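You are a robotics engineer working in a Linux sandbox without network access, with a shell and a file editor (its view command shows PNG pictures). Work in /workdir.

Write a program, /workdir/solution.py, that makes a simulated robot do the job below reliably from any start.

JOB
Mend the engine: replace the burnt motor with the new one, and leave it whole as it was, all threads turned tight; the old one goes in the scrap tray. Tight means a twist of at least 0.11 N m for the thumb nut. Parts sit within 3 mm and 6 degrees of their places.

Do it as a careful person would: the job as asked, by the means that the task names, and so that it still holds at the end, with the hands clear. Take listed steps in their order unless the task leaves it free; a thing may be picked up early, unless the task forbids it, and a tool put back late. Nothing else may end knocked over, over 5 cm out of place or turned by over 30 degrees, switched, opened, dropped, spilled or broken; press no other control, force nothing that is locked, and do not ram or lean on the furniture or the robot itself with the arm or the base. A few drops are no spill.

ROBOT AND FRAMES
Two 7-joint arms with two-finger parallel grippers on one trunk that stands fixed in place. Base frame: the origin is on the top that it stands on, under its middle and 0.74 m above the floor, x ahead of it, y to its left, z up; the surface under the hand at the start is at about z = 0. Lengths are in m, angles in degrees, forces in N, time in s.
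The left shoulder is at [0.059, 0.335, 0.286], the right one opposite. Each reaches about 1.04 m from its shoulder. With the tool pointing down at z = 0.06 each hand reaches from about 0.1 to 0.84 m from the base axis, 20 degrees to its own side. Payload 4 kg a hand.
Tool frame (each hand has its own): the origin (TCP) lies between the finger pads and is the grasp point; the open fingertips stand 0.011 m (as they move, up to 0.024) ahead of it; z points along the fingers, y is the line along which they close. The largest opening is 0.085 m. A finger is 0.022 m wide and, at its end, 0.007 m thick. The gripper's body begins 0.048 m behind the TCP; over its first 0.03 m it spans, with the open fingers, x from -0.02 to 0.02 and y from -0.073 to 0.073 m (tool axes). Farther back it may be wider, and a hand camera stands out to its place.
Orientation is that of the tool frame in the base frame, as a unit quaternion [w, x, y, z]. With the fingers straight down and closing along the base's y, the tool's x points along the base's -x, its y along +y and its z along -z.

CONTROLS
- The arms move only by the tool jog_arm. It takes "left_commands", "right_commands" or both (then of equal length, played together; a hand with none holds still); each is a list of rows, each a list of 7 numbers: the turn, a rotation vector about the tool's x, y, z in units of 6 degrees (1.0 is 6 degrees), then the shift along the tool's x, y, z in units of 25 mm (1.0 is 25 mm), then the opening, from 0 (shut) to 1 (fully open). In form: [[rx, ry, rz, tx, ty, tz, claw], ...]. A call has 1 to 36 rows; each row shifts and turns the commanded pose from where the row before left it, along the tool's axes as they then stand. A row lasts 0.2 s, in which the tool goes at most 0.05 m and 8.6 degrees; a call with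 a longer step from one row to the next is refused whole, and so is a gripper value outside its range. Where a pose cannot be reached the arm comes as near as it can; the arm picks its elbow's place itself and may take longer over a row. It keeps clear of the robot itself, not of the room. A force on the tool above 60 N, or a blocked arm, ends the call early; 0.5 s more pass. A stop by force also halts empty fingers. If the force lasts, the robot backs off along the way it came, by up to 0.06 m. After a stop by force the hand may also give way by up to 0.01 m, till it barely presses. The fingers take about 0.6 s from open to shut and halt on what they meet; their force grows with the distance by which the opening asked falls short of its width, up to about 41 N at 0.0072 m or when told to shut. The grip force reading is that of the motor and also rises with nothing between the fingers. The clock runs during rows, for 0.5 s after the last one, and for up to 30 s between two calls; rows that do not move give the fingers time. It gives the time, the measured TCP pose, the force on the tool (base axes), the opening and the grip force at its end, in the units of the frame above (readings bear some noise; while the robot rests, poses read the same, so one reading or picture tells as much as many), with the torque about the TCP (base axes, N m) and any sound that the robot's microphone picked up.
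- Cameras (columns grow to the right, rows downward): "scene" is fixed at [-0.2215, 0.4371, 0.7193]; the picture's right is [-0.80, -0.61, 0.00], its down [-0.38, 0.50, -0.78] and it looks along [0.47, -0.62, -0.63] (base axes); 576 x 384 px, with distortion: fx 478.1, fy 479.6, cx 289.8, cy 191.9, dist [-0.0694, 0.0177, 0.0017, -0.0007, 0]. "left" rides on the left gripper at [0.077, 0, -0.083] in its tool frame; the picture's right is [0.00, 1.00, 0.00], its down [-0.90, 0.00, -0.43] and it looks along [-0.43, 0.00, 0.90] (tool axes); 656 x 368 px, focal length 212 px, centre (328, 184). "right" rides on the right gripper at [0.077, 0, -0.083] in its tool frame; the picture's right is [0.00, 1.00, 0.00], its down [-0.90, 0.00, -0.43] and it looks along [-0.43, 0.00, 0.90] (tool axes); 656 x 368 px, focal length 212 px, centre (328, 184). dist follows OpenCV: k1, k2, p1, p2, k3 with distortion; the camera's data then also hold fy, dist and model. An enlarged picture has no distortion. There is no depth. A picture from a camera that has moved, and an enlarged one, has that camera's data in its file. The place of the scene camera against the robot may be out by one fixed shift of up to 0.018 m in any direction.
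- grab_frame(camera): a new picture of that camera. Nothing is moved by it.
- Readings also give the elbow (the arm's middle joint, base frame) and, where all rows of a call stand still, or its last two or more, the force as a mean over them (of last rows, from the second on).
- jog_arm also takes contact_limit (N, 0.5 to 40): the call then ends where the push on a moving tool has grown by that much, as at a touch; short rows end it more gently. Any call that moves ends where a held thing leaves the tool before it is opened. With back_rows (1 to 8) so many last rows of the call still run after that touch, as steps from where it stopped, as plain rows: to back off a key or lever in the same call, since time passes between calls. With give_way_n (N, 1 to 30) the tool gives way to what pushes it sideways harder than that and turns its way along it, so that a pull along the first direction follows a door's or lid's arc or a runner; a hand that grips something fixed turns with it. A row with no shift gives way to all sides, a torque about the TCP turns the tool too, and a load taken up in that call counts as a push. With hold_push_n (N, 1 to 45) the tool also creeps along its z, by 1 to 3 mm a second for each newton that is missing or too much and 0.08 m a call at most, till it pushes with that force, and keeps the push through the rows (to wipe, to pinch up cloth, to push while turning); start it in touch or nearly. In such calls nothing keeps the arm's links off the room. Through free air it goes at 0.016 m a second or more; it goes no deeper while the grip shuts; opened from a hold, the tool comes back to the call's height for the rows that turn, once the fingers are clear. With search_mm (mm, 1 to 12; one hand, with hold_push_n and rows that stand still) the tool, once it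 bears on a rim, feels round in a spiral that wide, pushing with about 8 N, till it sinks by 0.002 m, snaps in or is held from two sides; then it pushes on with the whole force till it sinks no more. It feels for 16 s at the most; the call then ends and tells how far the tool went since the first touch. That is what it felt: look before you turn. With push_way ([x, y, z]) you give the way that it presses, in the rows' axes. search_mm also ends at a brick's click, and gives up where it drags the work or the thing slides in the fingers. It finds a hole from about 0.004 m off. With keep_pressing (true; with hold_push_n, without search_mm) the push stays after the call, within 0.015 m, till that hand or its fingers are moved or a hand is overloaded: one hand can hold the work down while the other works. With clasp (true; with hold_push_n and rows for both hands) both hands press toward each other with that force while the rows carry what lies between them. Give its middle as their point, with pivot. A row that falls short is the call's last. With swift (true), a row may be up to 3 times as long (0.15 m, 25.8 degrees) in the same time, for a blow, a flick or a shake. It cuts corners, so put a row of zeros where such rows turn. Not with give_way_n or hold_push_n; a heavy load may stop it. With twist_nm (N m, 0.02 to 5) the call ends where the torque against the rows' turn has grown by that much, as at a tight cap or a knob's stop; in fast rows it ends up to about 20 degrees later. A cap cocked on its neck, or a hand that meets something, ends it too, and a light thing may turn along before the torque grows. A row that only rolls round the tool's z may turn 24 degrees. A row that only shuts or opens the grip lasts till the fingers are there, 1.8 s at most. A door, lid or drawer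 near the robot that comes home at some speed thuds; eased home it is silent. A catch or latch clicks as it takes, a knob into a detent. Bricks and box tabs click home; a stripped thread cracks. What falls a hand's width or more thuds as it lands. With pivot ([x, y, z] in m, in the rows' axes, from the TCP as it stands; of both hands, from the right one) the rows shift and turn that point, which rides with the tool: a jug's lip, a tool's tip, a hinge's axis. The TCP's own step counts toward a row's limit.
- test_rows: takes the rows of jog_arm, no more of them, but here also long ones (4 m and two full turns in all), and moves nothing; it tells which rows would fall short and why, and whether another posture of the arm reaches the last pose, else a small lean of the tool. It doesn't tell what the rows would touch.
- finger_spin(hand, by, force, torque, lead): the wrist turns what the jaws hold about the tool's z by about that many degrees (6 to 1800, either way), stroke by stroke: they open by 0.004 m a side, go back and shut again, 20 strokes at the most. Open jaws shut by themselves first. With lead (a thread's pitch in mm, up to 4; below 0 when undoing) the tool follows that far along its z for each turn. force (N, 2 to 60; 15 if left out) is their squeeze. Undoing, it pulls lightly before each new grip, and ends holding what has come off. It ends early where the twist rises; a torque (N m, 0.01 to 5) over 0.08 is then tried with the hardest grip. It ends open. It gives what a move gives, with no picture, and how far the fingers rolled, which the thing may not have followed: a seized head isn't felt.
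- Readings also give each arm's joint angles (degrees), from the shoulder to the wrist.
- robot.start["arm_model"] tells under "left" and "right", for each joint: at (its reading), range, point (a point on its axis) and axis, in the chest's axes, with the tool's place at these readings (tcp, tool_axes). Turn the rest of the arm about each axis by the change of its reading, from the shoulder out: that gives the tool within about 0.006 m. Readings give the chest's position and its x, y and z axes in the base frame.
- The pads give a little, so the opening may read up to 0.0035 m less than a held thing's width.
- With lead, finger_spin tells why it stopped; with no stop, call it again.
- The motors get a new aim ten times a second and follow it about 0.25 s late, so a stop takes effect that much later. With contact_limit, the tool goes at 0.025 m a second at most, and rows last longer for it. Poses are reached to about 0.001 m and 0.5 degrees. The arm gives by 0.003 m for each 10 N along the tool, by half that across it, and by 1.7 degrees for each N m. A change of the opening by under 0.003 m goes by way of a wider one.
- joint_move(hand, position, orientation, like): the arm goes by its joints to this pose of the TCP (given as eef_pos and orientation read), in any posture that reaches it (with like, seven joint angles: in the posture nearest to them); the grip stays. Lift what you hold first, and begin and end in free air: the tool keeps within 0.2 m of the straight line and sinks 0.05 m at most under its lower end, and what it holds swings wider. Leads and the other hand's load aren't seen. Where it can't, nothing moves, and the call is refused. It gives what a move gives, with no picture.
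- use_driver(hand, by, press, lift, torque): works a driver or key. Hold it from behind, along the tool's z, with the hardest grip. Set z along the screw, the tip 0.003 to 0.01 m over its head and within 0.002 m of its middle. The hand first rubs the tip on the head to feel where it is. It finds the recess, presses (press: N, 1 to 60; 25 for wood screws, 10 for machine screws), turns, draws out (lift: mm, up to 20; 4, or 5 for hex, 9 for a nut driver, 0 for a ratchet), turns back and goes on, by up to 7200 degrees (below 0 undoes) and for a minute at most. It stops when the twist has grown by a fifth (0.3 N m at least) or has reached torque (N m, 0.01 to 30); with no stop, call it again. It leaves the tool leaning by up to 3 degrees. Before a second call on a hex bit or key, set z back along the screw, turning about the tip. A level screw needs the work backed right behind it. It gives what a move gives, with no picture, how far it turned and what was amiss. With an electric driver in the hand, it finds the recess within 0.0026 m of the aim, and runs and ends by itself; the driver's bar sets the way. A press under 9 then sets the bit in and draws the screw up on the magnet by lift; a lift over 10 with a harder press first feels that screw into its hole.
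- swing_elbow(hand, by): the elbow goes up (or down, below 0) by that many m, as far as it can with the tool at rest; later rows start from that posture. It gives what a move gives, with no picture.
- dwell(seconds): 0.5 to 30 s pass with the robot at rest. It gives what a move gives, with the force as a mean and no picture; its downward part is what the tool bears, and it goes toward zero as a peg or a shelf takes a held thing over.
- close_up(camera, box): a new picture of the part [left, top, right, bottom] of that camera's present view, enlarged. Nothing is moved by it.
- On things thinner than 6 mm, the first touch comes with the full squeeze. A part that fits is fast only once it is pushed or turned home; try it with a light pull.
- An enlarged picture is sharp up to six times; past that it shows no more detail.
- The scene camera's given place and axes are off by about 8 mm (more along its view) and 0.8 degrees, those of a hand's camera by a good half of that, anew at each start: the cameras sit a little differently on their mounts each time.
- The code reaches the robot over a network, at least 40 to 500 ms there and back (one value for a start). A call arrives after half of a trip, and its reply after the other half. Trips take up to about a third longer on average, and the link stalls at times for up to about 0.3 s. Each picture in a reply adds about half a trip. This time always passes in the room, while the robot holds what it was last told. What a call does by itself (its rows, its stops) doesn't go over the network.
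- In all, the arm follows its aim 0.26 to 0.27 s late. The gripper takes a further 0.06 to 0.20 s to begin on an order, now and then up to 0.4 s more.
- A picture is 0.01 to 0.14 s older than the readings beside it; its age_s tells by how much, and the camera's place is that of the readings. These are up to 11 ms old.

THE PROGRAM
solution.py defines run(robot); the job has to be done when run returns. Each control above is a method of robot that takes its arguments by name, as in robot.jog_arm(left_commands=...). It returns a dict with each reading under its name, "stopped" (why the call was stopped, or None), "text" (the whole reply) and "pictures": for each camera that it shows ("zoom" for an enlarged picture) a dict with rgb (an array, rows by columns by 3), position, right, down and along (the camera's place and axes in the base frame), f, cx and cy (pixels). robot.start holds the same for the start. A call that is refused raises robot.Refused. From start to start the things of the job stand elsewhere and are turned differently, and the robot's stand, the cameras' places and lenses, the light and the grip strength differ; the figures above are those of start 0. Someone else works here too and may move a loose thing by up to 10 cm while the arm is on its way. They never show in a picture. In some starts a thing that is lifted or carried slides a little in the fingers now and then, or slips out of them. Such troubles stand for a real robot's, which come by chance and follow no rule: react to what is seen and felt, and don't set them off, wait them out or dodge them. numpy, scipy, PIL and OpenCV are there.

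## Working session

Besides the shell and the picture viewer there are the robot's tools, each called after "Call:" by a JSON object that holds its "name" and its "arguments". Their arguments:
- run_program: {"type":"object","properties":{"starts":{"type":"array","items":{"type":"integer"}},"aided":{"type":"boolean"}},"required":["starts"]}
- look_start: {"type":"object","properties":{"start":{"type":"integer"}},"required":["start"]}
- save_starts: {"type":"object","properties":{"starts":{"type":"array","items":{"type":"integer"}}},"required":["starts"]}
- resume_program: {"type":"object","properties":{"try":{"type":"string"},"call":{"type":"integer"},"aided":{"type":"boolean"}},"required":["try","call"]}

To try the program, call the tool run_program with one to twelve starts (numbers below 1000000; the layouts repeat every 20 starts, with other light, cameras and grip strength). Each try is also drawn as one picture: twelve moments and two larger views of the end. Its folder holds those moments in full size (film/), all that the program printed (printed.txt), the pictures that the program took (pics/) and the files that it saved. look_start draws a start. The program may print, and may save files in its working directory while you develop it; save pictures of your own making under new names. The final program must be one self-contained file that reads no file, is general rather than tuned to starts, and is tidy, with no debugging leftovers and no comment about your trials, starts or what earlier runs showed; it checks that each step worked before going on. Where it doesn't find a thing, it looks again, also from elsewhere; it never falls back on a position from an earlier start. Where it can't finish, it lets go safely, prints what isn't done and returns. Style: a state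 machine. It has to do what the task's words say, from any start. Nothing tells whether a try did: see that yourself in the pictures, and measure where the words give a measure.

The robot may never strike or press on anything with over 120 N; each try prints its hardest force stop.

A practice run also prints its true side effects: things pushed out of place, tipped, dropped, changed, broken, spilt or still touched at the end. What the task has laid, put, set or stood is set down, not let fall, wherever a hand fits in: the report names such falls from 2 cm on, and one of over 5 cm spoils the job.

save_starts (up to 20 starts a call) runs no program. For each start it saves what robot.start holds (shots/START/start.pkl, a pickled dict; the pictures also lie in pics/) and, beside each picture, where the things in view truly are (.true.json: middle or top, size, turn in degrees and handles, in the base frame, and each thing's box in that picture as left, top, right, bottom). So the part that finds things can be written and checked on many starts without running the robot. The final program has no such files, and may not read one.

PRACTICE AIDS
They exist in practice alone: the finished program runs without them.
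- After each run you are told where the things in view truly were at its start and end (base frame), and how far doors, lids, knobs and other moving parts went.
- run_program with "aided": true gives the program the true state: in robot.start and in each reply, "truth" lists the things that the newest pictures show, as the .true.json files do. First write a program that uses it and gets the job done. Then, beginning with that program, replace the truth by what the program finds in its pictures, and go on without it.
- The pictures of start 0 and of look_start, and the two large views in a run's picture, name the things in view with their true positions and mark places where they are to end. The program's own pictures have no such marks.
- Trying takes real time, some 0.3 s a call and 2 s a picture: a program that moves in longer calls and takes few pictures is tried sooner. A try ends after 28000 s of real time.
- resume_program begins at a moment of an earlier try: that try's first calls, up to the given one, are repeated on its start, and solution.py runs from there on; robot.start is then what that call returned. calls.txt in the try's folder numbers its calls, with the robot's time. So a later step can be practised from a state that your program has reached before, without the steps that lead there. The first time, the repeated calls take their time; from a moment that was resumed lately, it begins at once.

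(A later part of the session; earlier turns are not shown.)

```bash
cd /workdir && wc -l src/*.py && cat src/a_geometry.py src/b_shapes.py src/c_parts.py
```

```text
   90 src/a_geometry.py
  165 src/b_shapes.py
   87 src/c_parts.py
  279 src/d_vision.py
  157 src/e_hand.py
  369 src/f_bench.py
  250 src/g_sight.py
  444 src/h_job.py
 1841 total
"""Replaces the burnt motor of a model engine with the new one.

The left hand does the work and finds everything with its own camera, by
matching simple 3-D shapes of the parts to the pictures.  Lengths are in
metres and angles in degrees; a pose is a 4 x 4 matrix in the base frame.
"""
from collections import Counter, namedtuple
from contextlib import suppress
from enum import Enum, auto
from functools import lru_cache
from itertools import islice, product

import cv2
import numpy as np
from scipy.optimize import least_squares
from scipy.spatial import cKDTree
from scipy.spatial.transform import Rotation

UP = np.array([0.0, 0.0, 1.0])


class Trouble(Exception):
    """A step did not work out."""


class NoView(Trouble):
    """The camera cannot be brought to see a place."""


# ---------------------------------------------------------------- geometry

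def turn(vector):
    return Rotation.from_rotvec(np.radians(np.asarray(vector, float))).as_matrix()


def turn_of(matrix):
    return np.degrees(Rotation.from_matrix(matrix).as_rotvec())


def frame(place=(0, 0, 0), axes=np.eye(3)):
    pose = np.eye(4)
    pose[:3, :3], pose[:3, 3] = axes, place
    return pose


def shift(x=0.0, y=0.0, z=0.0, yaw=0.0):
    return frame((x, y, z), turn((0, 0, yaw)))


def raised(pose, height):
    return shift(z=height) @ pose


def twist(step):
    return frame(step[:3], turn(step[3:]))


def inverse(pose):
    return frame(-pose[:3, :3].T @ pose[:3, 3], pose[:3, :3].T)


def carry(pose, points):
    return np.asarray(points, float) @ pose[:3, :3].T + pose[:3, 3]


def heading(pose):
    return np.degrees(np.arctan2(pose[1, 0], pose[0, 0]))


def tilt(pose):
    return np.degrees(np.arccos(np.clip(pose[2, 2], -1, 1)))


def wrap(angle):
    return (angle + 180) % 360 - 180


def apart(a, b):
    """The distance and the angle between two poses."""
    step = inverse(a) @ b
    return np.linalg.norm(step[:3, 3]), np.linalg.norm(turn_of(step[:3, :3]))


def count_near(pose, poses, distance):
    return sum(apart(pose, other)[0] < distance and apart(pose, other)[1] < 8 for other in poses)


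def unit(vectors):
    return vectors / np.maximum(np.linalg.norm(vectors, axis=-1, keepdims=True), 1e-12)


# ------------------------------------------------------------------ shapes

def ring(radius, x=0.0, y=0.0, corners=20):
    angles = np.arange(corners) * 2 * np.pi / corners
    return np.c_[x + radius * np.cos(angles), y + radius * np.sin(angles)]


def oblong(x0, x1, y0, y1, radius=0.0):
    if not radius:
        return np.array([[x1, y1], [x0, y1], [x0, y0], [x1, y0]], float)
    centres = oblong(x0 + radius, x1 - radius, y0 + radius, y1 - radius)
    angles = np.radians(np.arange(4)[:, None] * 90 + np.arange(0, 91, 22.5))
    arcs = centres[:, None] + radius * np.stack([np.cos(angles), np.sin(angles)], -1)
    return arcs.reshape(-1, 2)


ALONG_X = frame(axes=np.array([[0, 0, 1], [1, 0, 0], [0, 1, 0]], float))


class Solid:
    """A convex outline (mm), drawn out from low to high along the z of its frame."""

    def __init__(self, outline, low, high, colour=None, axes=np.eye(4), holes=(), weight=1.0):
        self.outline = np.asarray(outline, float) / 1000
        self.low, self.high = low / 1000, high / 1000
        self.holes = [np.asarray(hole, float) / 1000 for hole in holes]
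        self.colour, self.axes, self.weight = colour, axes, weight
        along = unit(np.roll(self.outline, -1, 0) - self.outline)
        self.sides = np.c_[along[:, 1], -along[:, 0], np.zeros(len(along))]
        normals = np.vstack([self.sides, UP, -UP])
        offsets = np.r_[(self.sides[:, :2] * self.outline).sum(1), self.high, -self.low]
        self.normals = normals @ axes[:3, :3].T
        self.offsets = offsets + self.normals @ axes[:3, 3]

    def gap(self, points):
        """How far the points lie outside; below zero inside."""
        return (points @ self.normals.T - self.offsets).max(-1)

    def hides(self, points, eye):
        """Whether the solid stands between each point and the eye."""
        depth = points @ self.normals.T - self.offsets + 0.0004
        rate = (eye - points) @ self.normals.T
        at = -depth / np.where(abs(rate) < 1e-12, 1e-12, rate)
        enters = np.where(rate < -1e-12, at, 0).max(1)
        leaves = np.where(rate >= -1e-12, at, 1).min(1)
        return np.maximum(enters, 0) < np.minimum(leaves, 1)

    def wire(self, step):
        """Points on the corners and along the edges."""
        rim = np.vstack([np.linspace(a, b, 1 + int(np.linalg.norm(b - a) / step), endpoint=False)
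                         for a, b in zip(self.outline, np.roll(self.outline, -1, 0))])
        levels = np.linspace(self.low, self.high, 2 + int((self.high - self.low) / step))
        corners = self.outline[::1 + len(self.outline) // 9]
        return carry(self.axes, [(*point, z) for z in levels[[0, -1]] for point in rim]
                     + [(*point, z) for z in levels[1:-1] for point in corners])

    def edges(self, step):
        """Rows of: point, direction, the two faces' normals, outline only, weight."""
        rows = []

        def line(a, b, first, second, soft=False, weight=1.0):
            length = np.linalg.norm(b - a)
            count = max(1, round(length / step))
            for k in range(count):
                rows.append([*(a + (b - a) * (k + 0.5) / count), *unit(b - a), *first, *second,
                             soft, weight * self.weight * min(1.0, 2 * length / count / step)])

        for k, corner in enumerate(self.outline):
            following = self.outline[(k + 1) % len(self.outline)]
            for level, face in ((self.high, UP), (self.low, -UP)):
                line(np.r_[corner, level], np.r_[following, level], face, self.sides[k])
            line(np.r_[corner, self.low], np.r_[corner, self.high], self.sides[k - 1],
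                 self.sides[k], self.sides[k - 1] @ self.sides[k] > 0.7)
        for hole in self.holes:
            for a, b in zip(hole, np.roll(hole, -1, 0)):
                for level, face in ((self.high, UP), (self.low, -UP)):
                    line(np.r_[a, level], np.r_[b, level], face, face, weight=1.5)
        return self.placed(np.array(rows), 4)

    def faces(self, step):
        """Rows of: point, normal."""
        rows = []
        least, most = self.outline.min(0), self.outline.max(0)
        grid = [np.linspace(a, b, 2 * max(2, round((b - a) / step)) + 1)[1::2]
                for a, b in zip([*least, self.low], [*most, self.high])]
        for point in ((x, y) for x in grid[0] for y in grid[1]):
            inside = (self.sides[:, :2] * (point - self.outline)).sum(1).max() < -0.0008
            if inside and not any(np.all(abs(point - h.mean(0)) < np.ptp(h, axis=0) / 2 + 0.001)
                                  for h in self.holes):
                rows += [[*point, self.high, *UP], [*point, self.low, *-UP]]
        loop = np.vstack([self.outline, self.outline[:1]])
        way = np.r_[0, np.cumsum(np.linalg.norm(np.diff(loop, axis=0), axis=1))]
        for at in np.arange(step / 2, way[-1], step):
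            point = [np.interp(at, way, loop[:, k]) for k in (0, 1)]
            rows += [[*point, z, *self.sides[np.searchsorted(way, at) - 1]] for z in grid[2]]
        return self.placed(np.array(rows), 2)

    def placed(self, rows, triples):
        for k in range(0, 3 * triples, 3):
            rows[:, k:k + 3] = rows[:, k:k + 3] @ self.axes[:3, :3].T
        rows[:, :3] += self.axes[:3, 3]
        return rows


def box(x0, x1, y0, y1, z0, z1, colour=None, radius=0.0, **more):
    return Solid(oblong(x0, x1, y0, y1, radius), z0, z1, colour, **more)


class Shape:
    """Solids that make up a thing, with points on its edges and on its coloured faces."""

    def __init__(self, *solids, step=0.003):
        self.solids = solids
        edges = [self.outer(s, s.edges(step)) for s in solids if s.weight]
        self.edges = np.vstack(edges) if edges else np.zeros((0, 14))
        faces = [(s.colour, self.outer(s, s.faces(1.6 * step))) for s in solids if s.colour]
        self.faces = np.vstack([rows for _, rows in faces]) if faces else np.zeros((0, 6))
        self.colours = np.array([colour for colour, rows in faces for _ in rows])
        self.points = np.vstack([solid.wire(0.012) for solid in solids])
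        self.centre = (self.points.min(0) + self.points.max(0)) / 2
        self.radius = np.linalg.norm(self.points - self.centre, axis=1).max()

    def outer(self, solid, rows):
        """The rows whose points are not buried in another solid."""
        keep = np.ones(len(rows), bool)
        for other in self.solids:
            if other is not solid:
                keep &= other.gap(rows[:, :3]) > -0.0002
        return rows[keep]

    def gap(self, pose, points):
        local = carry(inverse(pose), points)
        return np.min([solid.gap(local) for solid in self.solids], 0)

    def top(self, pose, places):
        """The height of the shape's upper side over each place, or zero."""
        heights = np.zeros(len(places))
        for solid in self.solids:
            normals = solid.normals @ pose[:3, :3].T
            rest = solid.offsets + normals @ pose[:3, 3] - places[:, :2] @ normals[:, :2].T
            upward = normals[:, 2] > 0.05
            height = (rest[:, upward] / normals[upward, 2]).min(1)
            inside = (height[:, None] * normals[:, 2] <= rest + 1e-6).all(1)
            heights = np.maximum(heights, height * inside)
        return heights

    def lowest(self, pose):
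        return (self.points @ pose[2, :3]).min() + pose[2, 3]

    def hides(self, pose, points, eye):
        back = inverse(pose)
        local, eye = carry(back, points), carry(back, eye)
        return np.any([solid.hides(local, eye) for solid in self.solids], 0)



def gap_between(shape, pose, others):
    """The least gap between a shape and some (shape, pose) pairs, up to 3 cm."""
    points, least = carry(pose, shape.points), 0.03
    for other, place in others:
        theirs = carry(place, other.points)
        if max((points.min(0) - theirs.max(0)).max(), (theirs.min(0) - points.max(0)).max()) < least:
            least = min(least, other.gap(place, points).min(), shape.gap(pose, theirs).min())
    return least

# The engine's frame lies on the table midway between the two studs, with x toward
# the engine's front.  A part's frame lies in the middle of its foot.
STUD = 48
STUD_TIP = 0.115
NUT_TOPS = np.array([[-STUD, 0, 122], [STUD, 0, 122]]) / 1000


def stud_holes(radius):
    return [ring(radius, x, corners=14) for x in (-STUD, STUD)]


def nut_solids(x=0, z=0):
    return (Solid(ring(10.9, x), z + 6, z + 16, 'brass', holes=[ring(3, x, corners=12)]),
            Solid(ring(6, x, corners=12), z, z + 6, weight=0))


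def stud_solids():
    return [Solid(ring(radius, x, corners=12), low, high, weight=weight) for x in (-STUD, STUD)
            for radius, low, high, weight in ((2.5, 43, 113.5, 2), (1.7, 113.5, 115, 1))]


def motor_shape(can, band, wheel):
    outline = oblong(-12, 12, 4, 26, 6.5)
    return Shape(box(-20, 20, -12, 12, 0, 3.5, can, weight=0.5),
                 Solid(outline, -19, 14, can, ALONG_X),
                 Solid(outline, 14, 19, band, ALONG_X),
                 Solid(ring(9, 0, 15), 21, 31, wheel, ALONG_X),
                 Solid(ring(4, 0, 15, 12), -33, -21, 'brown', ALONG_X, weight=0.5), step=0.002)


NUT = Shape(*nut_solids(), step=0.002)
NEW_MOTOR = motor_shape('grey', 'blue', 'brass')
BURNT_MOTOR = motor_shape('dark', 'dark', 'dark')
CLAMP = Shape(box(-56, 56, -12, 12, 10, 15, 'orange', 2, holes=stud_holes(3.25)),
              box(-56, -39, -12, 12, 0, 10, weight=0.3), box(39, 56, -12, 12, 0, 10, weight=0.3))
BALLAST = Shape(box(-58, 58, -17, 17, 0, 12, 'grey', 2, holes=stud_holes(3.25)))
CIRCUIT = Shape(box(-56, 56, -15, 15, 7, 9, 'green', 2, holes=stud_holes(3.25)),
                box(-9, 9, -9, 9, 9, 12, weight=0.5), box(-32, -18, -5, 5, 9, 11, weight=0.5),
                box(18, 32, -5, 5, 9, 11, weight=0.5), box(-54, 54, -12, 12, 0, 7, weight=0))
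BODY = Shape(box(-86, 69.5, -21, 21, 0, 63, 'blue', holes=stud_holes(4.25)),
             box(-135, -86, -26, 26, 0, 77, weight=0),
             box(-136, -85, -28, 28, 77, 81, 'grey', weight=0.4), step=0.004)
NUT_PAIR = Shape(*nut_solids(-STUD, 106), *nut_solids(STUD, 106),
                 box(-86, 69.5, -21, 21, 60, 106, 'blue', weight=0), step=0.002)
ENGINE = Shape(*NUT_PAIR.solids[:4], box(-86, 69.5, -21, 21, 43, 106, 'blue'),
               box(-136, -85, -28, 28, 120, 124, 'grey'), step=0.004)
CHASSIS = Shape(box(-136.5, 73.5, -28, 28, 40, 43, 'dark'), box(-145, 82, -24, 24, 9, 40, weight=0),
                box(-24, 24, -16, 16, 43, 45.5, holes=[oblong(-20.5, 20.5, -12.5, 12.5)]), *stud_solids())
TRAY = Shape(box(-42, 42, -51, 51, 0, 4, 'red', weight=0.3),
             box(-45, -42, -54, 54, 0, 20), box(42, 45, -54, 54, 0, 20),
             box(-45, 45, -54, -51, 0, 20), box(-45, 45, 51, 54, 0, 20), step=0.005)
SERVICE_BOARD = Shape(box(-266, 204, -75, 75, 0, 9, 'wood', 3),
                      box(-113, 51, -38, 38, 9, 21, weight=0), step=0.008)
LEAFLET = Shape(Solid([[-96, 0], [96, 0], [96, 265], [92, 265]], -210, 210, axes=ALONG_X, weight=0),
                box(-210, 210, 0, 325, 0, 1, 'grey', axes=twist([0, -0.096, 0, 54.6, 0, 0])), step=0.012)
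LEAFLET_ZONE = Shape(Solid([[-120, 0], [115, 0], [115, 285], [85, 285]], -230, 230, axes=ALONG_X, weight=0))
ENGINE_ZONE = Shape(box(-145, 85, -35, 35, 0, 175, weight=0))
WALL = Shape(box(-700, 700, 540, 600, 0, 500, weight=0))
ROBOT_FOOT = Shape(Solid(ring(48), 0, 90, weight=0), box(-90, 52, -30, 30, 70, 120, weight=0),
                   box(-120, 25, -20, 20, 105, 500, weight=0),
                   Solid(ring(52, 60, 330), 0, 330, weight=0), Solid(ring(52, 60, -330), 0, 330, weight=0))


def fingertip(opening):
    """How far the fingertips stand ahead of the tool's origin."""
    return np.sqrt(0.0575 ** 2 - (opening / 2 - 0.0057) ** 2) - 0.033


def gripper(opening):
    """The hand's shape in the tool frame."""
    return gripper_shape(round(1000 * np.clip(opening, 0, 0.085)))


@lru_cache(None)
def gripper_shape(opening):
    half, end = opening / 2, 1000 * fingertip(opening / 1000)
    links = np.array([[half + 7, end - 12], [half, end - 38], [12, -60], [40, -66],
                      [half / 2 + 52, -48], [half + 15, end - 15]])
    return Shape(box(-11, 11, half, half + 7.5, end - 38, end, weight=0),
                 box(-11, 11, -half - 7.5, -half, end - 38, end, weight=0),
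                 Solid(links, -17, 17, axes=ALONG_X, weight=0),
                 Solid(links[::-1] * (-1, 1), -17, 17, axes=ALONG_X, weight=0),
                 box(-30, 30, -43, 43, -90, -50, weight=0), Solid(ring(46, corners=12), -330, -90, weight=0))


CAMERA_HOUSINGS = Shape(box(30, 100, -24, 24, -130, -70, weight=0), box(30, 80, -48, 48, -195, -150, weight=0))
```

```bash
cd /workdir && cat src/d_vision.py src/g_sight.py
```

```text
# ------------------------------------------------------------------ vision

LIKELY = 0.15          # the mark from which a match is worth a closer look
SURE = 0.36            # from which it is believed, if none is better
CERTAIN = 0.55         # from which no better one is looked for
HUES = {'blue': (200, 245, 0.45), 'green': (105, 170, 0.3), 'orange': (15, 45, 0.6),
        'brass': (22, 66, 0.5), 'brown': (5, 42, 0.5), 'red': (-18, 12, 0.5),
        'wood': (28, 58, 0.25)}


class Picture:
    """One picture, the pose of its camera, and the things that may block its view."""

    def __init__(self, data, mount=np.eye(4), blockers=()):
        self.rgb = np.ascontiguousarray(data['rgb'])
        self.given = frame(data['position'], np.c_[data['right'], data['down'], data['along']])
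        self.pose = self.given @ mount
        self.focal, self.centre = data['f'], np.array([data['cx'], data['cy']]) - 0.5
        self.size = np.array(self.rgb.shape[1::-1])
        self.own_blockers = self.blockers = list(blockers)
        self.maps = {}

    @property
    def eye(self):
        return self.pose[:3, 3]

    def project(self, points):
        local = (points - self.eye) @ self.pose[:3, :3]
        return self.centre + self.focal * local[..., :2] / np.maximum(local[..., 2:], 1e-3)

    def shows(self, pixels):
        return np.all((pixels > 2) & (pixels < self.size - 3), -1)

    def clear(self, points):
        """Whether each point is in the picture with nothing known in front of it."""
        seen = self.shows(self.project(points))
        for shape, pose in self.blockers:
            seen &= ~shape.hides(pose, points, self.eye)
        return seen

    def on_level(self, pixels, z):
        rays = np.c_[(pixels - self.centre) / self.focal, np.ones(len(pixels))] @ self.pose[:3, :3].T
        return self.eye + rays * ((z - self.eye[2]) / np.minimum(rays[:, 2], -1e-3))[:, None]

    def pixels_per_metre(self, point):
        return self.focal / max((point - self.eye) @ self.pose[:3, 2], 0.03)

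    @staticmethod
    def sample(image, pixels, outside=0.0):
        flat = pixels.reshape(-1, 2).astype(np.float32)
        padded = np.resize(flat, (-(-max(len(flat), 1) // 1024), 1024, 2)) if len(flat) else \
            np.zeros((1, 1, 2), np.float32)
        values = cv2.remap(image, padded, None, cv2.INTER_LINEAR, borderValue=outside)
        return values.reshape(-1, *image.shape[2:])[:len(flat)].reshape(*pixels.shape[:-1], *image.shape[2:])

    def slopes(self, blur):
        """Products of the colour slopes, scaled so that a sharp step gives its height squared."""
        blur = round(1.4 ** round(np.log(max(blur, 0.9)) / np.log(1.4)), 2)
        if blur not in self.maps:
            smooth = cv2.GaussianBlur(np.log(self.rgb.astype(np.float32) + 20), (0, 0), blur)
            scale = np.hypot(blur, 0.8) * 2.5 / 8
            dx = cv2.Sobel(smooth, cv2.CV_32F, 1, 0, scale=scale)
            dy = cv2.Sobel(smooth, cv2.CV_32F, 0, 1, scale=scale)
            self.maps[blur] = np.dstack([(dx * dx).mean(2), (dx * dy).mean(2), (dy * dy).mean(2)])
        return self.maps[blur]

    def steps(self, pixels, across, blur):
        """The squared colour steps across and along lines through the pixels."""
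        xx, xy, yy = np.moveaxis(self.sample(self.slopes(blur), pixels), -1, 0)
        nx, ny = across[..., 0], across[..., 1]
        over = xx * nx * nx + 2 * xy * nx * ny + yy * ny * ny
        return over, xx + yy - over

    def edginess(self, pixels, across, blur):
        over, along = self.steps(pixels, across, blur)
        return (over - along) / (over + along + 0.015)

    def likeness(self, colour):
        """How much each pixel looks like the colour, from 0 to 1."""
        if colour not in self.maps:
            smooth = cv2.GaussianBlur(self.rgb.astype(np.float32) / 255, (0, 0), 1.0)
            hue, saturation, value = cv2.split(cv2.cvtColor(smooth, cv2.COLOR_RGB2HSV))
            saturation = saturation * value / (value + 0.015)
            if colour == 'grey':
                like = np.clip((0.42 - saturation) / 0.12, 0, 1) * np.clip((value - 0.07) / 0.05, 0, 1)
            elif colour == 'dark':
                like = np.clip((0.45 - value) / 0.15, 0, 1)
            else:
                low, high, least = HUES[colour]
                inside = (high - low) / 2 - abs(wrap(hue - (low + high) / 2))
                like = np.clip(inside / 6 + 1, 0, 1) * np.clip((saturation - least) / 0.12 + 1, 0, 1)
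            if colour == 'brass':
                like = np.maximum(like, 0.65 * np.clip((value - 0.72) / 0.1, 0, 1))  # it glares
            self.maps[colour] = like.astype(np.float32)
        return self.maps[colour]


def facing(edges, eye):
    """Which edges face an eye (or each of many) that is given in the shape's frame."""
    sight = eye[..., None, :] - edges[:, :3]
    first, second = (sight * edges[:, 6:9]).sum(-1) > 0, (sight * edges[:, 9:12]).sum(-1) > 0
    return np.where(edges[:, 12] > 0, first ^ second, first | second)


def seen_edges(shape, pose, picture):
    edges = shape.edges[facing(shape.edges, carry(inverse(pose), picture.eye))]
    points = carry(pose, edges[:, :3])
    return edges[picture.clear(points) & ~shape.hides(pose, points, picture.eye)]


def drawn(picture, points, directions):
    """Pixels of points on lines, the lines' normals there, and how little they are foreshortened."""
    pixels = picture.project(points)
    along = picture.project(points + 0.0005 * directions) - pixels
    full = np.linalg.norm(np.cross(unit(points - picture.eye), directions), axis=-1)
    return pixels, unit(along)[..., ::-1] * (1, -1), full


def match(shape, pose, pictures):
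    """How well the edges and the colours of a shape at a pose agree with the pictures, 0 to 1."""
    marks = []
    for picture in pictures:
        edges = seen_edges(shape, pose, picture)
        if len(edges) < 12:
            continue
        pixels, across, full = drawn(picture, carry(pose, edges[:, :3]), edges[:, 3:6] @ pose[:3, :3].T)
        blur = 0.0003 * picture.pixels_per_metre(pose[:3, 3])
        edge = np.average(picture.edginess(pixels, across, blur), weights=edges[:, 13] * full + 1e-9)
        marks.append(max(edge, 0) * (0.2 + 0.8 * colour_match(shape, pose, picture)))
    return float(np.mean(marks)) if marks else 0.0


def colour_match(shape, pose, picture):
    points = carry(pose, shape.faces[:, :3])
    square = (unit(picture.eye - points) * (shape.faces[:, 3:] @ pose[:3, :3].T)).sum(1)
    seen = (square > 0.3) & picture.clear(points) & ~shape.hides(pose, points, picture.eye)
    marks = [picture.sample(picture.likeness(colour),
                            picture.project(points[seen & (shape.colours == colour)])).mean()
             for colour in set(shape.colours[seen])]
    return float(np.mean(marks)) if marks else 0.5


def refine(shape, pose, pictures, freedom, reach=0.003, pivot=None):
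    """Moves a shape's edges onto those of the pictures.

    freedom is the doubt about the pose: three lengths in mm and three angles, along the
    base's axes about the shape's middle, or else in the frame of the pivot.
    """
    pivot = frame(carry(pose, shape.centre)) if pivot is None else pivot
    doubt = np.r_[np.array(freedom[:3]) / 1000, freedom[3:]]
    moved = np.zeros(6)
    for width in np.geomspace(reach, 0.00035, 2 + int(2.5 * np.log(reach / 0.00035))):
        rates, offsets, strengths, weights, spreads = [], [], [], [], []
        for picture in pictures:
            edges = seen_edges(shape, pose, picture)
            if not len(edges):
                continue
            points = carry(pose, edges[:, :3])
            pixels, across, full = drawn(picture, points, edges[:, 3:6] @ pose[:3, :3].T)
            scale = picture.pixels_per_metre(points.mean(0))
            spread = max(width * scale, 0.9)
            push = np.stack([((picture.project(points + 1e-4 * axis) - pixels) * across).sum(1) / 1e-4
                             for axis in pivot[:3, :3].T], 1)
            ladder = np.linspace(-2.5, 2.5, 25) * spread
            over, along = picture.steps(pixels[:, None] + ladder[:, None] * across[:, None],
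                                        across[:, None], spread / 3.5)
            size = np.sqrt(np.maximum(over, 0))
            before, at, after = size[:, :-2], size[:, 1:-1], size[:, 2:]
            peak = (at >= before) & (at > after)
            rest = 0.5 * (before - after) / np.minimum(before - 2 * at + after, -1e-9)
            strength = np.clip((over - along) / (over + along + 0.03), 0, 1)[:, 1:-1] * peak
            rates.append(np.c_[push, np.radians(np.cross(carry(inverse(pivot), points), push))] / spread)
            offsets.append((ladder[1:-1] + rest * peak * (ladder[1] - ladder[0])) / spread)
            strengths.append(strength ** 2)
            weights.append(edges[:, 13] * full)
        if not rates:
            break
        rates, offsets, strengths = np.vstack(rates), np.vstack(offsets), np.vstack(strengths)
        weights, step = np.concatenate(weights), np.zeros(6)
        for _ in range(8):
            pull = strengths * np.exp(-0.5 * (offsets - (rates @ step)[:, None]) ** 2)
            pull *= (weights / (pull.sum(1) + 0.15))[:, None]
            normal = 0.3 * (rates.T * pull.sum(1)) @ rates + np.diag(doubt ** -2.0)
            step = np.linalg.solve(normal, 0.3 * rates.T @ (pull * offsets).sum(1) - moved / doubt ** 2)
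        pose, moved = pivot @ twist(step) @ inverse(pivot) @ pose, moved + step
    return pose


def rough_marks(shape, poses, picture, blur):
    """A quick, blurred match of many poses to one picture."""
    edges = shape.edges[np.random.default_rng(0).permutation(len(shape.edges))]
    middle = carry(inverse(poses[len(poses) // 2]), picture.eye)
    top = poses[0][2, :3]
    edges = edges[np.where(edges[:, 12] > 0, facing(edges, middle),
                           np.maximum(edges[:, 6:9] @ top, edges[:, 9:12] @ top) > 0.5)]
    edges = edges[~shape.hides(np.eye(4), edges[:, :3], top)][:70]
    faces = np.flatnonzero(shape.faces[:, 3:] @ top > 0.5)
    faces = faces[~shape.hides(np.eye(4), shape.faces[faces, :3], top)]
    pixel_blur = blur * picture.pixels_per_metre(poses[:, :3, 3].mean(0))
    marks = []
    for some in np.array_split(poses, 1 + len(poses) // 4000):
        axes, places = some[:, :3, :3].transpose(0, 2, 1), some[:, None, :3, 3]
        pixels, across, _ = drawn(picture, edges[:, :3] @ axes + places, edges[:, 3:6] @ axes)
        edge = picture.edginess(pixels, across, pixel_blur) @ edges[:, 13] / edges[:, 13].sum()
        colours = []
        for colour in sorted(set(shape.colours[faces])):
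            points = shape.faces[faces[shape.colours[faces] == colour], :3]
            points = points[::1 + len(points) // 14]
            colours.append(picture.sample(picture.likeness(colour),
                                          picture.project(points @ axes + places), 0.6).mean(1))
        marks.append((np.maximum(edge, 0) + 0.1) * (0.1 + (np.prod(colours, 0) if colours else 1)))
    return np.concatenate(marks)


def best_of(shape, guesses, pictures, freedom, blur=0.002, keep=3, pivot=None):
    """Refines the most likely of many guessed poses; gives (mark, pose) pairs, the best first.

    guesses is a list of arrays of poses; those of one array have the same side up.
    """
    found = []
    for poses in (poses for poses in guesses if len(poses)):
        marks = sum(rough_marks(shape, poses, picture, blur) for picture in pictures)
        for _ in range(keep):
            k = marks.argmax()
            if marks[k] <= 0:
                break
            found.append((marks[k], poses[k]))
            near = np.linalg.norm(poses[:, :3, 3] - poses[k, :3, 3], axis=1) < 3 * blur
            alike = (poses[:, :3, :3] * poses[k, :3, :3]).sum((1, 2)) > 2.9
            marks = np.where(near & alike, 0, marks)
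    found.sort(key=lambda pair: -pair[0])
    poses = [refine(shape, pose, pictures, freedom, 1.2 * blur, pivot) for _, pose in found[:3 * keep]]
    return sorted(((match(shape, pose, pictures), pose) for pose in poses), key=lambda pair: -pair[0])


def lattice(places, yaws, rest=np.eye(4)):
    """The poses of a thing that lies as in rest, at every one of the places and yaws."""
    poses = np.tile(np.array([shift(yaw=yaw) @ rest for yaw in yaws]), (len(places), 1, 1))
    poses[:, :3, 3] += np.repeat(places, len(yaws), 0)
    return poses


def disc(centre, radius, step):
    line = np.arange(-int(radius / step), int(radius / step) + 1) * step
    offsets = np.stack(np.meshgrid(line, line, [0.0]), -1).reshape(-1, 3)
    return np.asarray(centre, float) + offsets[np.linalg.norm(offsets, axis=1) <= radius]


def around(pose, radius, swing=0):
    """Poses that lie beside a pose and are turned a little against it."""
    return lattice(disc(pose[:3, 3], radius, 0.003), np.arange(-swing, swing + 1, 4), frame(axes=pose[:3, :3]))


def sight_nuts(picture, engine):
    """The pixels of both nuts' tops in a picture of the whole engine, or None."""
    guesses = [around(raised(engine, z), 0.021, 4) for z in np.arange(-0.018, 0.019, 0.006)]
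    mark, pose = best_of(NUT_PAIR, guesses, [picture], (10, 10, 10, 1, 1, 3), keep=2)[0]
    return picture.project(carry(pose, NUT_TOPS)) if mark >= SURE else None


def calibrate(views, engine):
    """How the camera sits on its mount and where the engine stands, from (picture, nuts' tops) pairs."""
    def misses(values):
        tops = carry(shift(values[6], values[7], 0, values[8]), NUT_TOPS)
        errors = []
        for picture, pixels in views:
            picture.pose = picture.given @ twist(values[:6])
            errors += list((picture.project(tops) - pixels).ravel() / picture.focal / 0.001)
        return np.r_[errors, values[:3] / (0.005, 0.005, 0.01), values[3:6] / 0.7]

    while len(views) >= 4:
        best = least_squares(misses, np.r_[np.zeros(6), engine[:2, 3], heading(engine)],
                             x_scale=[1e-3] * 3 + [0.3] * 3 + [1e-3] * 2 + [0.3]).x
        errors = np.sqrt((misses(best)[:-6].reshape(-1, 4) ** 2).mean(1))
        if errors.max() < 3:
            return twist(best[:6]), shift(best[6], best[7], 0, best[8])
        views = [view for k, view in enumerate(views) if k != errors.argmax()]
    raise Trouble('the thumb nuts are not seen well enough')


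# ----------------------------------------------------------------- looking

class Worker:
    """The left hand at the bench: it travels, looks and measures."""

    def __init__(self, robot):
        self.hand = Hand(robot, 'left')
        self.bench = Bench(self.hand)
        self.lens = Picture(robot.grab_frame(camera='left')['pictures']['left'])
        self.camera = inverse(self.hand.pose) @ self.lens.given
        self.mount = np.eye(4)
        self.searches = []     # places that were searched in vain, and from where
        self.shunned = []      # tool poses on the way to which the hand was stopped

    def back_off(self):
        """Rises till the hand and its load stand clear of everything."""
        heights = np.arange(0, 0.15, 0.005)
        rooms = []
        for height in heights:
            rooms.append(min(self.bench.room(raised(self.hand.pose, height), self.bench.others()), CLEAR))
            if rooms[-1] == CLEAR:
                break
        if np.argmax(rooms):
            goal = raised(self.hand.pose, heights[np.argmax(rooms)])
            stopped = self.hand.go(goal, step=0.005, contact_limit=7)
            if stopped:
                raise Trouble(f'the hand did not rise ({stopped})')

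    def withdraw(self):
        self.hand.go(self.bench.hover(self.hand.pose), step=0.005, contact_limit=7)

    def route(self, goal, *further):
        """A clear way to a pose that the arm can follow, and go on from; or None."""
        routes = islice(self.bench.routes(goal), 8)
        return next((poses for poses in routes if self.hand.can_reach(*poses, *further)), None)

    def travel(self, goal, width=None):
        self.back_off()
        if width is not None:
            self.hand.width = min(width, WIDEST)
        route = self.route(goal)
        if route is None and self.hand.contorted():
            self.straighten_arm()
            route = self.route(goal)
        if route is None:
            raise Trouble('there is no clear way for the hand')
        self.hand.reach(*route)

    def straighten_arm(self):
        if self.hand.contorted():
            self.back_off()
            route = self.route(self.hand.untwisting_pose())
            if route:
                self.hand.reach(*route)
                with suppress(Trouble):
                    self.hand.untwist()

    def first_in_reach(self, choices, tool_for):
        """The first of the choices whose tool pose the hand can come to; or None."""
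        tried = []
        for choice in choices:
            tool = tool_for(choice)
            if count_near(tool, self.shunned, 0.004) < 2 and not count_near(tool, tried, 0.02):
                if self.route(self.bench.hover(tool), tool):
                    return choice
                tried.append(tool)
                if len(tried) > 15:
                    break
        return None

    def look(self, points, margin=0.015):
        """A picture of the part of the view that holds the points."""
        self.lens.pose = self.hand.pose @ self.camera @ self.mount
        size, pixels = self.lens.size, self.lens.project(points)
        margin *= self.lens.pixels_per_metre(points.mean(0))
        low, high = np.clip([pixels.min(0) - margin, pixels.max(0) + margin], 0, size)
        span = size * np.clip(((high - low) / size).max(), 0.2, 1)
        corner = np.clip((low + high - span) / 2, 0, size - span)
        reply = self.hand.call('close_up', camera='left', box=[round(v) for v in (*corner, *corner + span)])
        return Picture(reply['pictures']['zoom'], self.mount, [(gripper(self.hand.opening), self.hand.pose)])

    def look_at(self, thing, margin=0.015):
        return self.look(carry(thing.pose, thing.shape.points), margin)

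    def viewpoint(self, point, heights, eyes=()):
        """The nearest tool pose from which a point is seen, and not as from any of the eyes."""
        bench, hand = self.bench, self.hand
        self.back_off()
        others, choices = bench.others(), []
        top = np.r_[point[:2], max(point[2], bench.floor(point[None])[0] + 0.005)]
        for yaw, height, ahead, aside in product(range(0, 360, 45), heights, (0, -0.04, 0.04), (0.05, -0.05)):
            tool = shift(*point, yaw=heading(bench.board.pose) + yaw) @ pointing((ahead, aside, height), 0)
            swing = abs(stance(tool, hand.bearing(tool))[3] - hand.yaw)
            cost = apart(tool, hand.pose)[0] + 0.001 * swing + 3 * height + 2 * abs(ahead) + 0.05 * (yaw % 180 > 0)
            choices.append((cost, tool))
        for _, tool in sorted(choices, key=lambda choice: choice[0]):
            eye = carry(tool, self.camera[:3, 3])
            if hand.handy(tool) and \
                    all(unit(eye - point) @ unit(other - point) < 0.91 for other in eyes) and \
                    not any(shape.hides(pose, top[None], eye)[0] for shape, pose in others) and \
                    bench.hand_room(tool, WIDEST, others + bench.zones()) >= CLEAR and self.route(tool):
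                return tool
        return None

    def two_views(self, points, margin=0.015):
        middle, pictures = (points.min(0) + points.max(0)) / 2, []
        for _ in range(2):
            tool = self.viewpoint(middle, (0.11, 0.15, 0.2, 0.26), [picture.eye for picture in pictures])
            if tool is None:
                raise NoView('there is no place to look from')
            self.travel(tool, WIDEST)
            pictures.append(self.look(points, margin))
        return pictures

    def fits(self, thing, guesses, pictures, freedom, **options):
        """The best matches of a thing to the pictures, as (mark, pose) pairs."""
        for picture in pictures:
            picture.blockers = picture.own_blockers + self.bench.others(thing)
        return best_of(thing.shape, guesses, pictures, freedom, **options) or [(0.0, None)]

    def confirm(self, thing, pictures, freedom=FLAT, radius=0.018):
        """Measures a thing close to where it is taken to be; tells whether it is there."""
        guesses = [thing.pose[None], around(thing.pose, radius, 0 if thing.shape is NUT else 4)]
        mark, pose = self.fits(thing, guesses, pictures, freedom, keep=2)[0]
        if mark >= SURE:
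            self.place(thing, pose)
        return mark >= SURE

    def place(self, thing, pose):
        if thing is self.bench.chassis:
            self.bench.move_engine(pose)
        else:
            thing.pose = pose

    def locate(self, thing, places, pictures, freedom, blur, leeway):
        """Matches of a thing that lies at one of the places or sits on the studs, the best first.

        leeway is how deep a match may cut into other things.
        """
        bench = self.bench
        places = np.c_[places[:, :2], bench.floor(places, thing)]
        yaws = np.arange(0, 360, np.clip(np.degrees(0.0045 / thing.shape.radius), 3, 12))
        guesses = [lattice(places, yaws, rest.pose) for rest in thing.likely_rests()]
        found = [(mark, pose) for mark, pose in self.fits(thing, guesses, pictures, freedom, blur=blur, keep=4)
                 if mark and gap_between(thing.shape, pose, bench.others(thing)) > -leeway]
        for part in (bench.burnt, *bench.stack):
            seat = part.middle(bench.home(part))
            if part.shape is thing.shape and np.linalg.norm((places - seat)[:, :2], axis=1).min() < 0.04:
                found += self.fits(thing, self.perches(part), pictures, FREE, blur=blur, keep=2)
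        return sorted(found, key=lambda pair: -pair[0])

    def perches(self, part):
        """Poses of a part over its seat: hanging on the studs, or come down askew on them."""
        home = self.bench.home(part)
        lifts = np.arange(0, STUD_TIP + 0.003 - home[2, 3], 0.003)
        guesses = [np.array([raised(home, lift) for lift in lifts])]
        if part in self.bench.stack[1:-2]:
            offsets = list(product(np.arange(-6, 7) * 0.005, np.arange(-2, 3) * 0.005, lifts[::2]))
            places, yaws = carry(home, part.shape.centre + offsets), heading(home) + np.arange(-12, 13, 3)
            guesses += [lattice(places, yaws, twist([0, 0, 0, 0, pitch, 0]) @ shift(*-part.shape.centre))
                        for pitch in range(-24, 25, 6)]
        return guesses

    def sightings(self, thing, picture, centre, radius):
        """Poses at which a picture seems to show a thing, the most likely first."""
        places = disc(centre, radius, 0.004)
        places[:, 2] = self.bench.floor(places, thing) + 0.012
        picture.blockers = picture.own_blockers + self.bench.others(thing)
        places = places[picture.clear(places)]
        likeness = np.max([picture.likeness(colour) for colour in thing.colours], 0)
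        tinted = places[picture.sample(likeness, picture.project(places)) > 0.4]
        if not len(tinted):
            return []
        places = places[cKDTree(tinted[:, :2]).query(places[:, :2])[0] < 0.022]
        return [pose for mark, pose in self.locate(thing, places, [picture], FLAT, 0.003, 0.0125) if mark >= LIKELY]

    def inspect(self, thing, pose):
        """Takes a close look at a sighting from two sides; gives a mark and a pose."""
        pictures = self.two_views(carry(pose, thing.shape.points), 0.025)
        found = self.locate(thing, disc(thing.middle(pose), 0.015, 0.003), pictures, FREE, 0.002, 0.008)
        if not found or found[0][0] < SURE:
            return 0.0, None
        mark, pose = found[0]
        if getattr(thing, 'reversible', False):
            pose = min(pose, pose @ shift(yaw=180), key=lambda way: apart(way, thing.last)[1])
        return mark, self.levelled(thing, pose, pictures)

    def levelled(self, thing, pose, pictures):
        """The pose laid flat on what is under it, if the pictures agree with that."""
        least = match(thing.shape, pose, pictures) - 0.1
        for level in np.unique(self.bench.floor(carry(pose, thing.shape.points), thing).round(4)):
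            flat = thing.settled(pose, level)
            if abs(thing.middle(flat)[2] - thing.middle(pose)[2]) < 0.0025 and apart(pose, flat)[1] < 9:
                flat = refine(thing.shape, flat, pictures, FLAT, 0.001)
                if match(thing.shape, flat, pictures) > least:
                    return flat
        return pose

    def search(self, thing):
        """Searches round the place where a thing was last, and then all over the bench."""
        last = thing.middle(thing.last)
        lookouts = carry(self.bench.board.pose,
                         [(-0.15, 0, 0), (0, 0.1, 0), (0.1, 0, 0), (-0.35, 0.15, 0), (-0.43, 0.35, 0)])
        checked, best = [], (0.0, None)
        for centre in [last * (1, 1, 0), *sorted(lookouts, key=lambda place: np.linalg.norm(place - last))]:
            eyes = [eye for place, eye in self.searches if np.linalg.norm(place - centre) < 0.05]
            tool = self.viewpoint(centre, (0.24, 0.3, 0.36), eyes)
            if tool is None:
                continue
            self.travel(tool, WIDEST)
            picture = self.look(disc(centre, 0.15, 0.03))
            self.searches.append((centre, picture.eye))
            for pose in self.sightings(thing, picture, centre, 0.2)[:5]:
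                if best[0] < CERTAIN and all(np.linalg.norm(thing.middle(pose) - place) > 0.015 for place in checked):
                    checked.append(thing.middle(pose))
                    with suppress(NoView):
                        best = max(best, self.inspect(thing, pose), key=lambda pair: pair[0])
            if best[0] > (SURE + CERTAIN) / 2:
                break
        if best[0] < SURE:
            raise Trouble(f'the {thing.name} is not to be seen')
        thing.pose = best[1]
        self.searches.clear()

    def check_hold(self):
        """Measures how the held part sits in the fingers; tells whether it has stayed put."""
        part, hold, hand = self.bench.held, self.bench.hold, self.hand
        part.pose = hand.pose @ inverse(hold.tool)
        pictures = [self.look_at(part, 0.012)]
        pads = hand.pose @ shift(z=0.014)
        taken = inverse(pads) @ part.pose

        def slide(pose):
            step = inverse(pads) @ pose @ inverse(taken)
            return np.linalg.norm(step[:3, 3]), np.linalg.norm(turn_of(step[:3, :3]))

        slides = np.array([shift(x, 0, z) for x in np.arange(-0.012, 0.013, 0.002)
                           for z in np.arange(-0.004, 0.015, 0.002)])
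        guesses = [pads @ slides @ twist([0, 0, 0, 0, pitch, 0]) @ taken
                   for pitch in (0, -5, 5, -10, 10, -17, 17, -25, 25, -35, 35)]
        same = self.fits(part, [part.pose[None]], pictures, (0.7, 0.1, 0.1, 0.1, 0.2, 0.1), blur=0.001, pivot=pads)[0]
        moved = self.fits(part, [part.pose[None], *guesses], pictures, (3, 0.4, 3, 0.5, 5, 0.7), keep=1, pivot=pads)
        moved = [(mark - 0.03 - np.dot(slide(pose), (5, 0.002)), pose) for mark, pose in moved if mark >= SURE]
        mark, pose = max([same, *moved], key=lambda pair: pair[0])
        distance, angle = slide(pose)
        part.pose = pose
        self.bench.hold = hold._replace(tool=inverse(pose) @ hand.pose, ready=hold.ready and mark >= LIKELY and angle < 10)
        return distance < 0.002 and angle < 2
```

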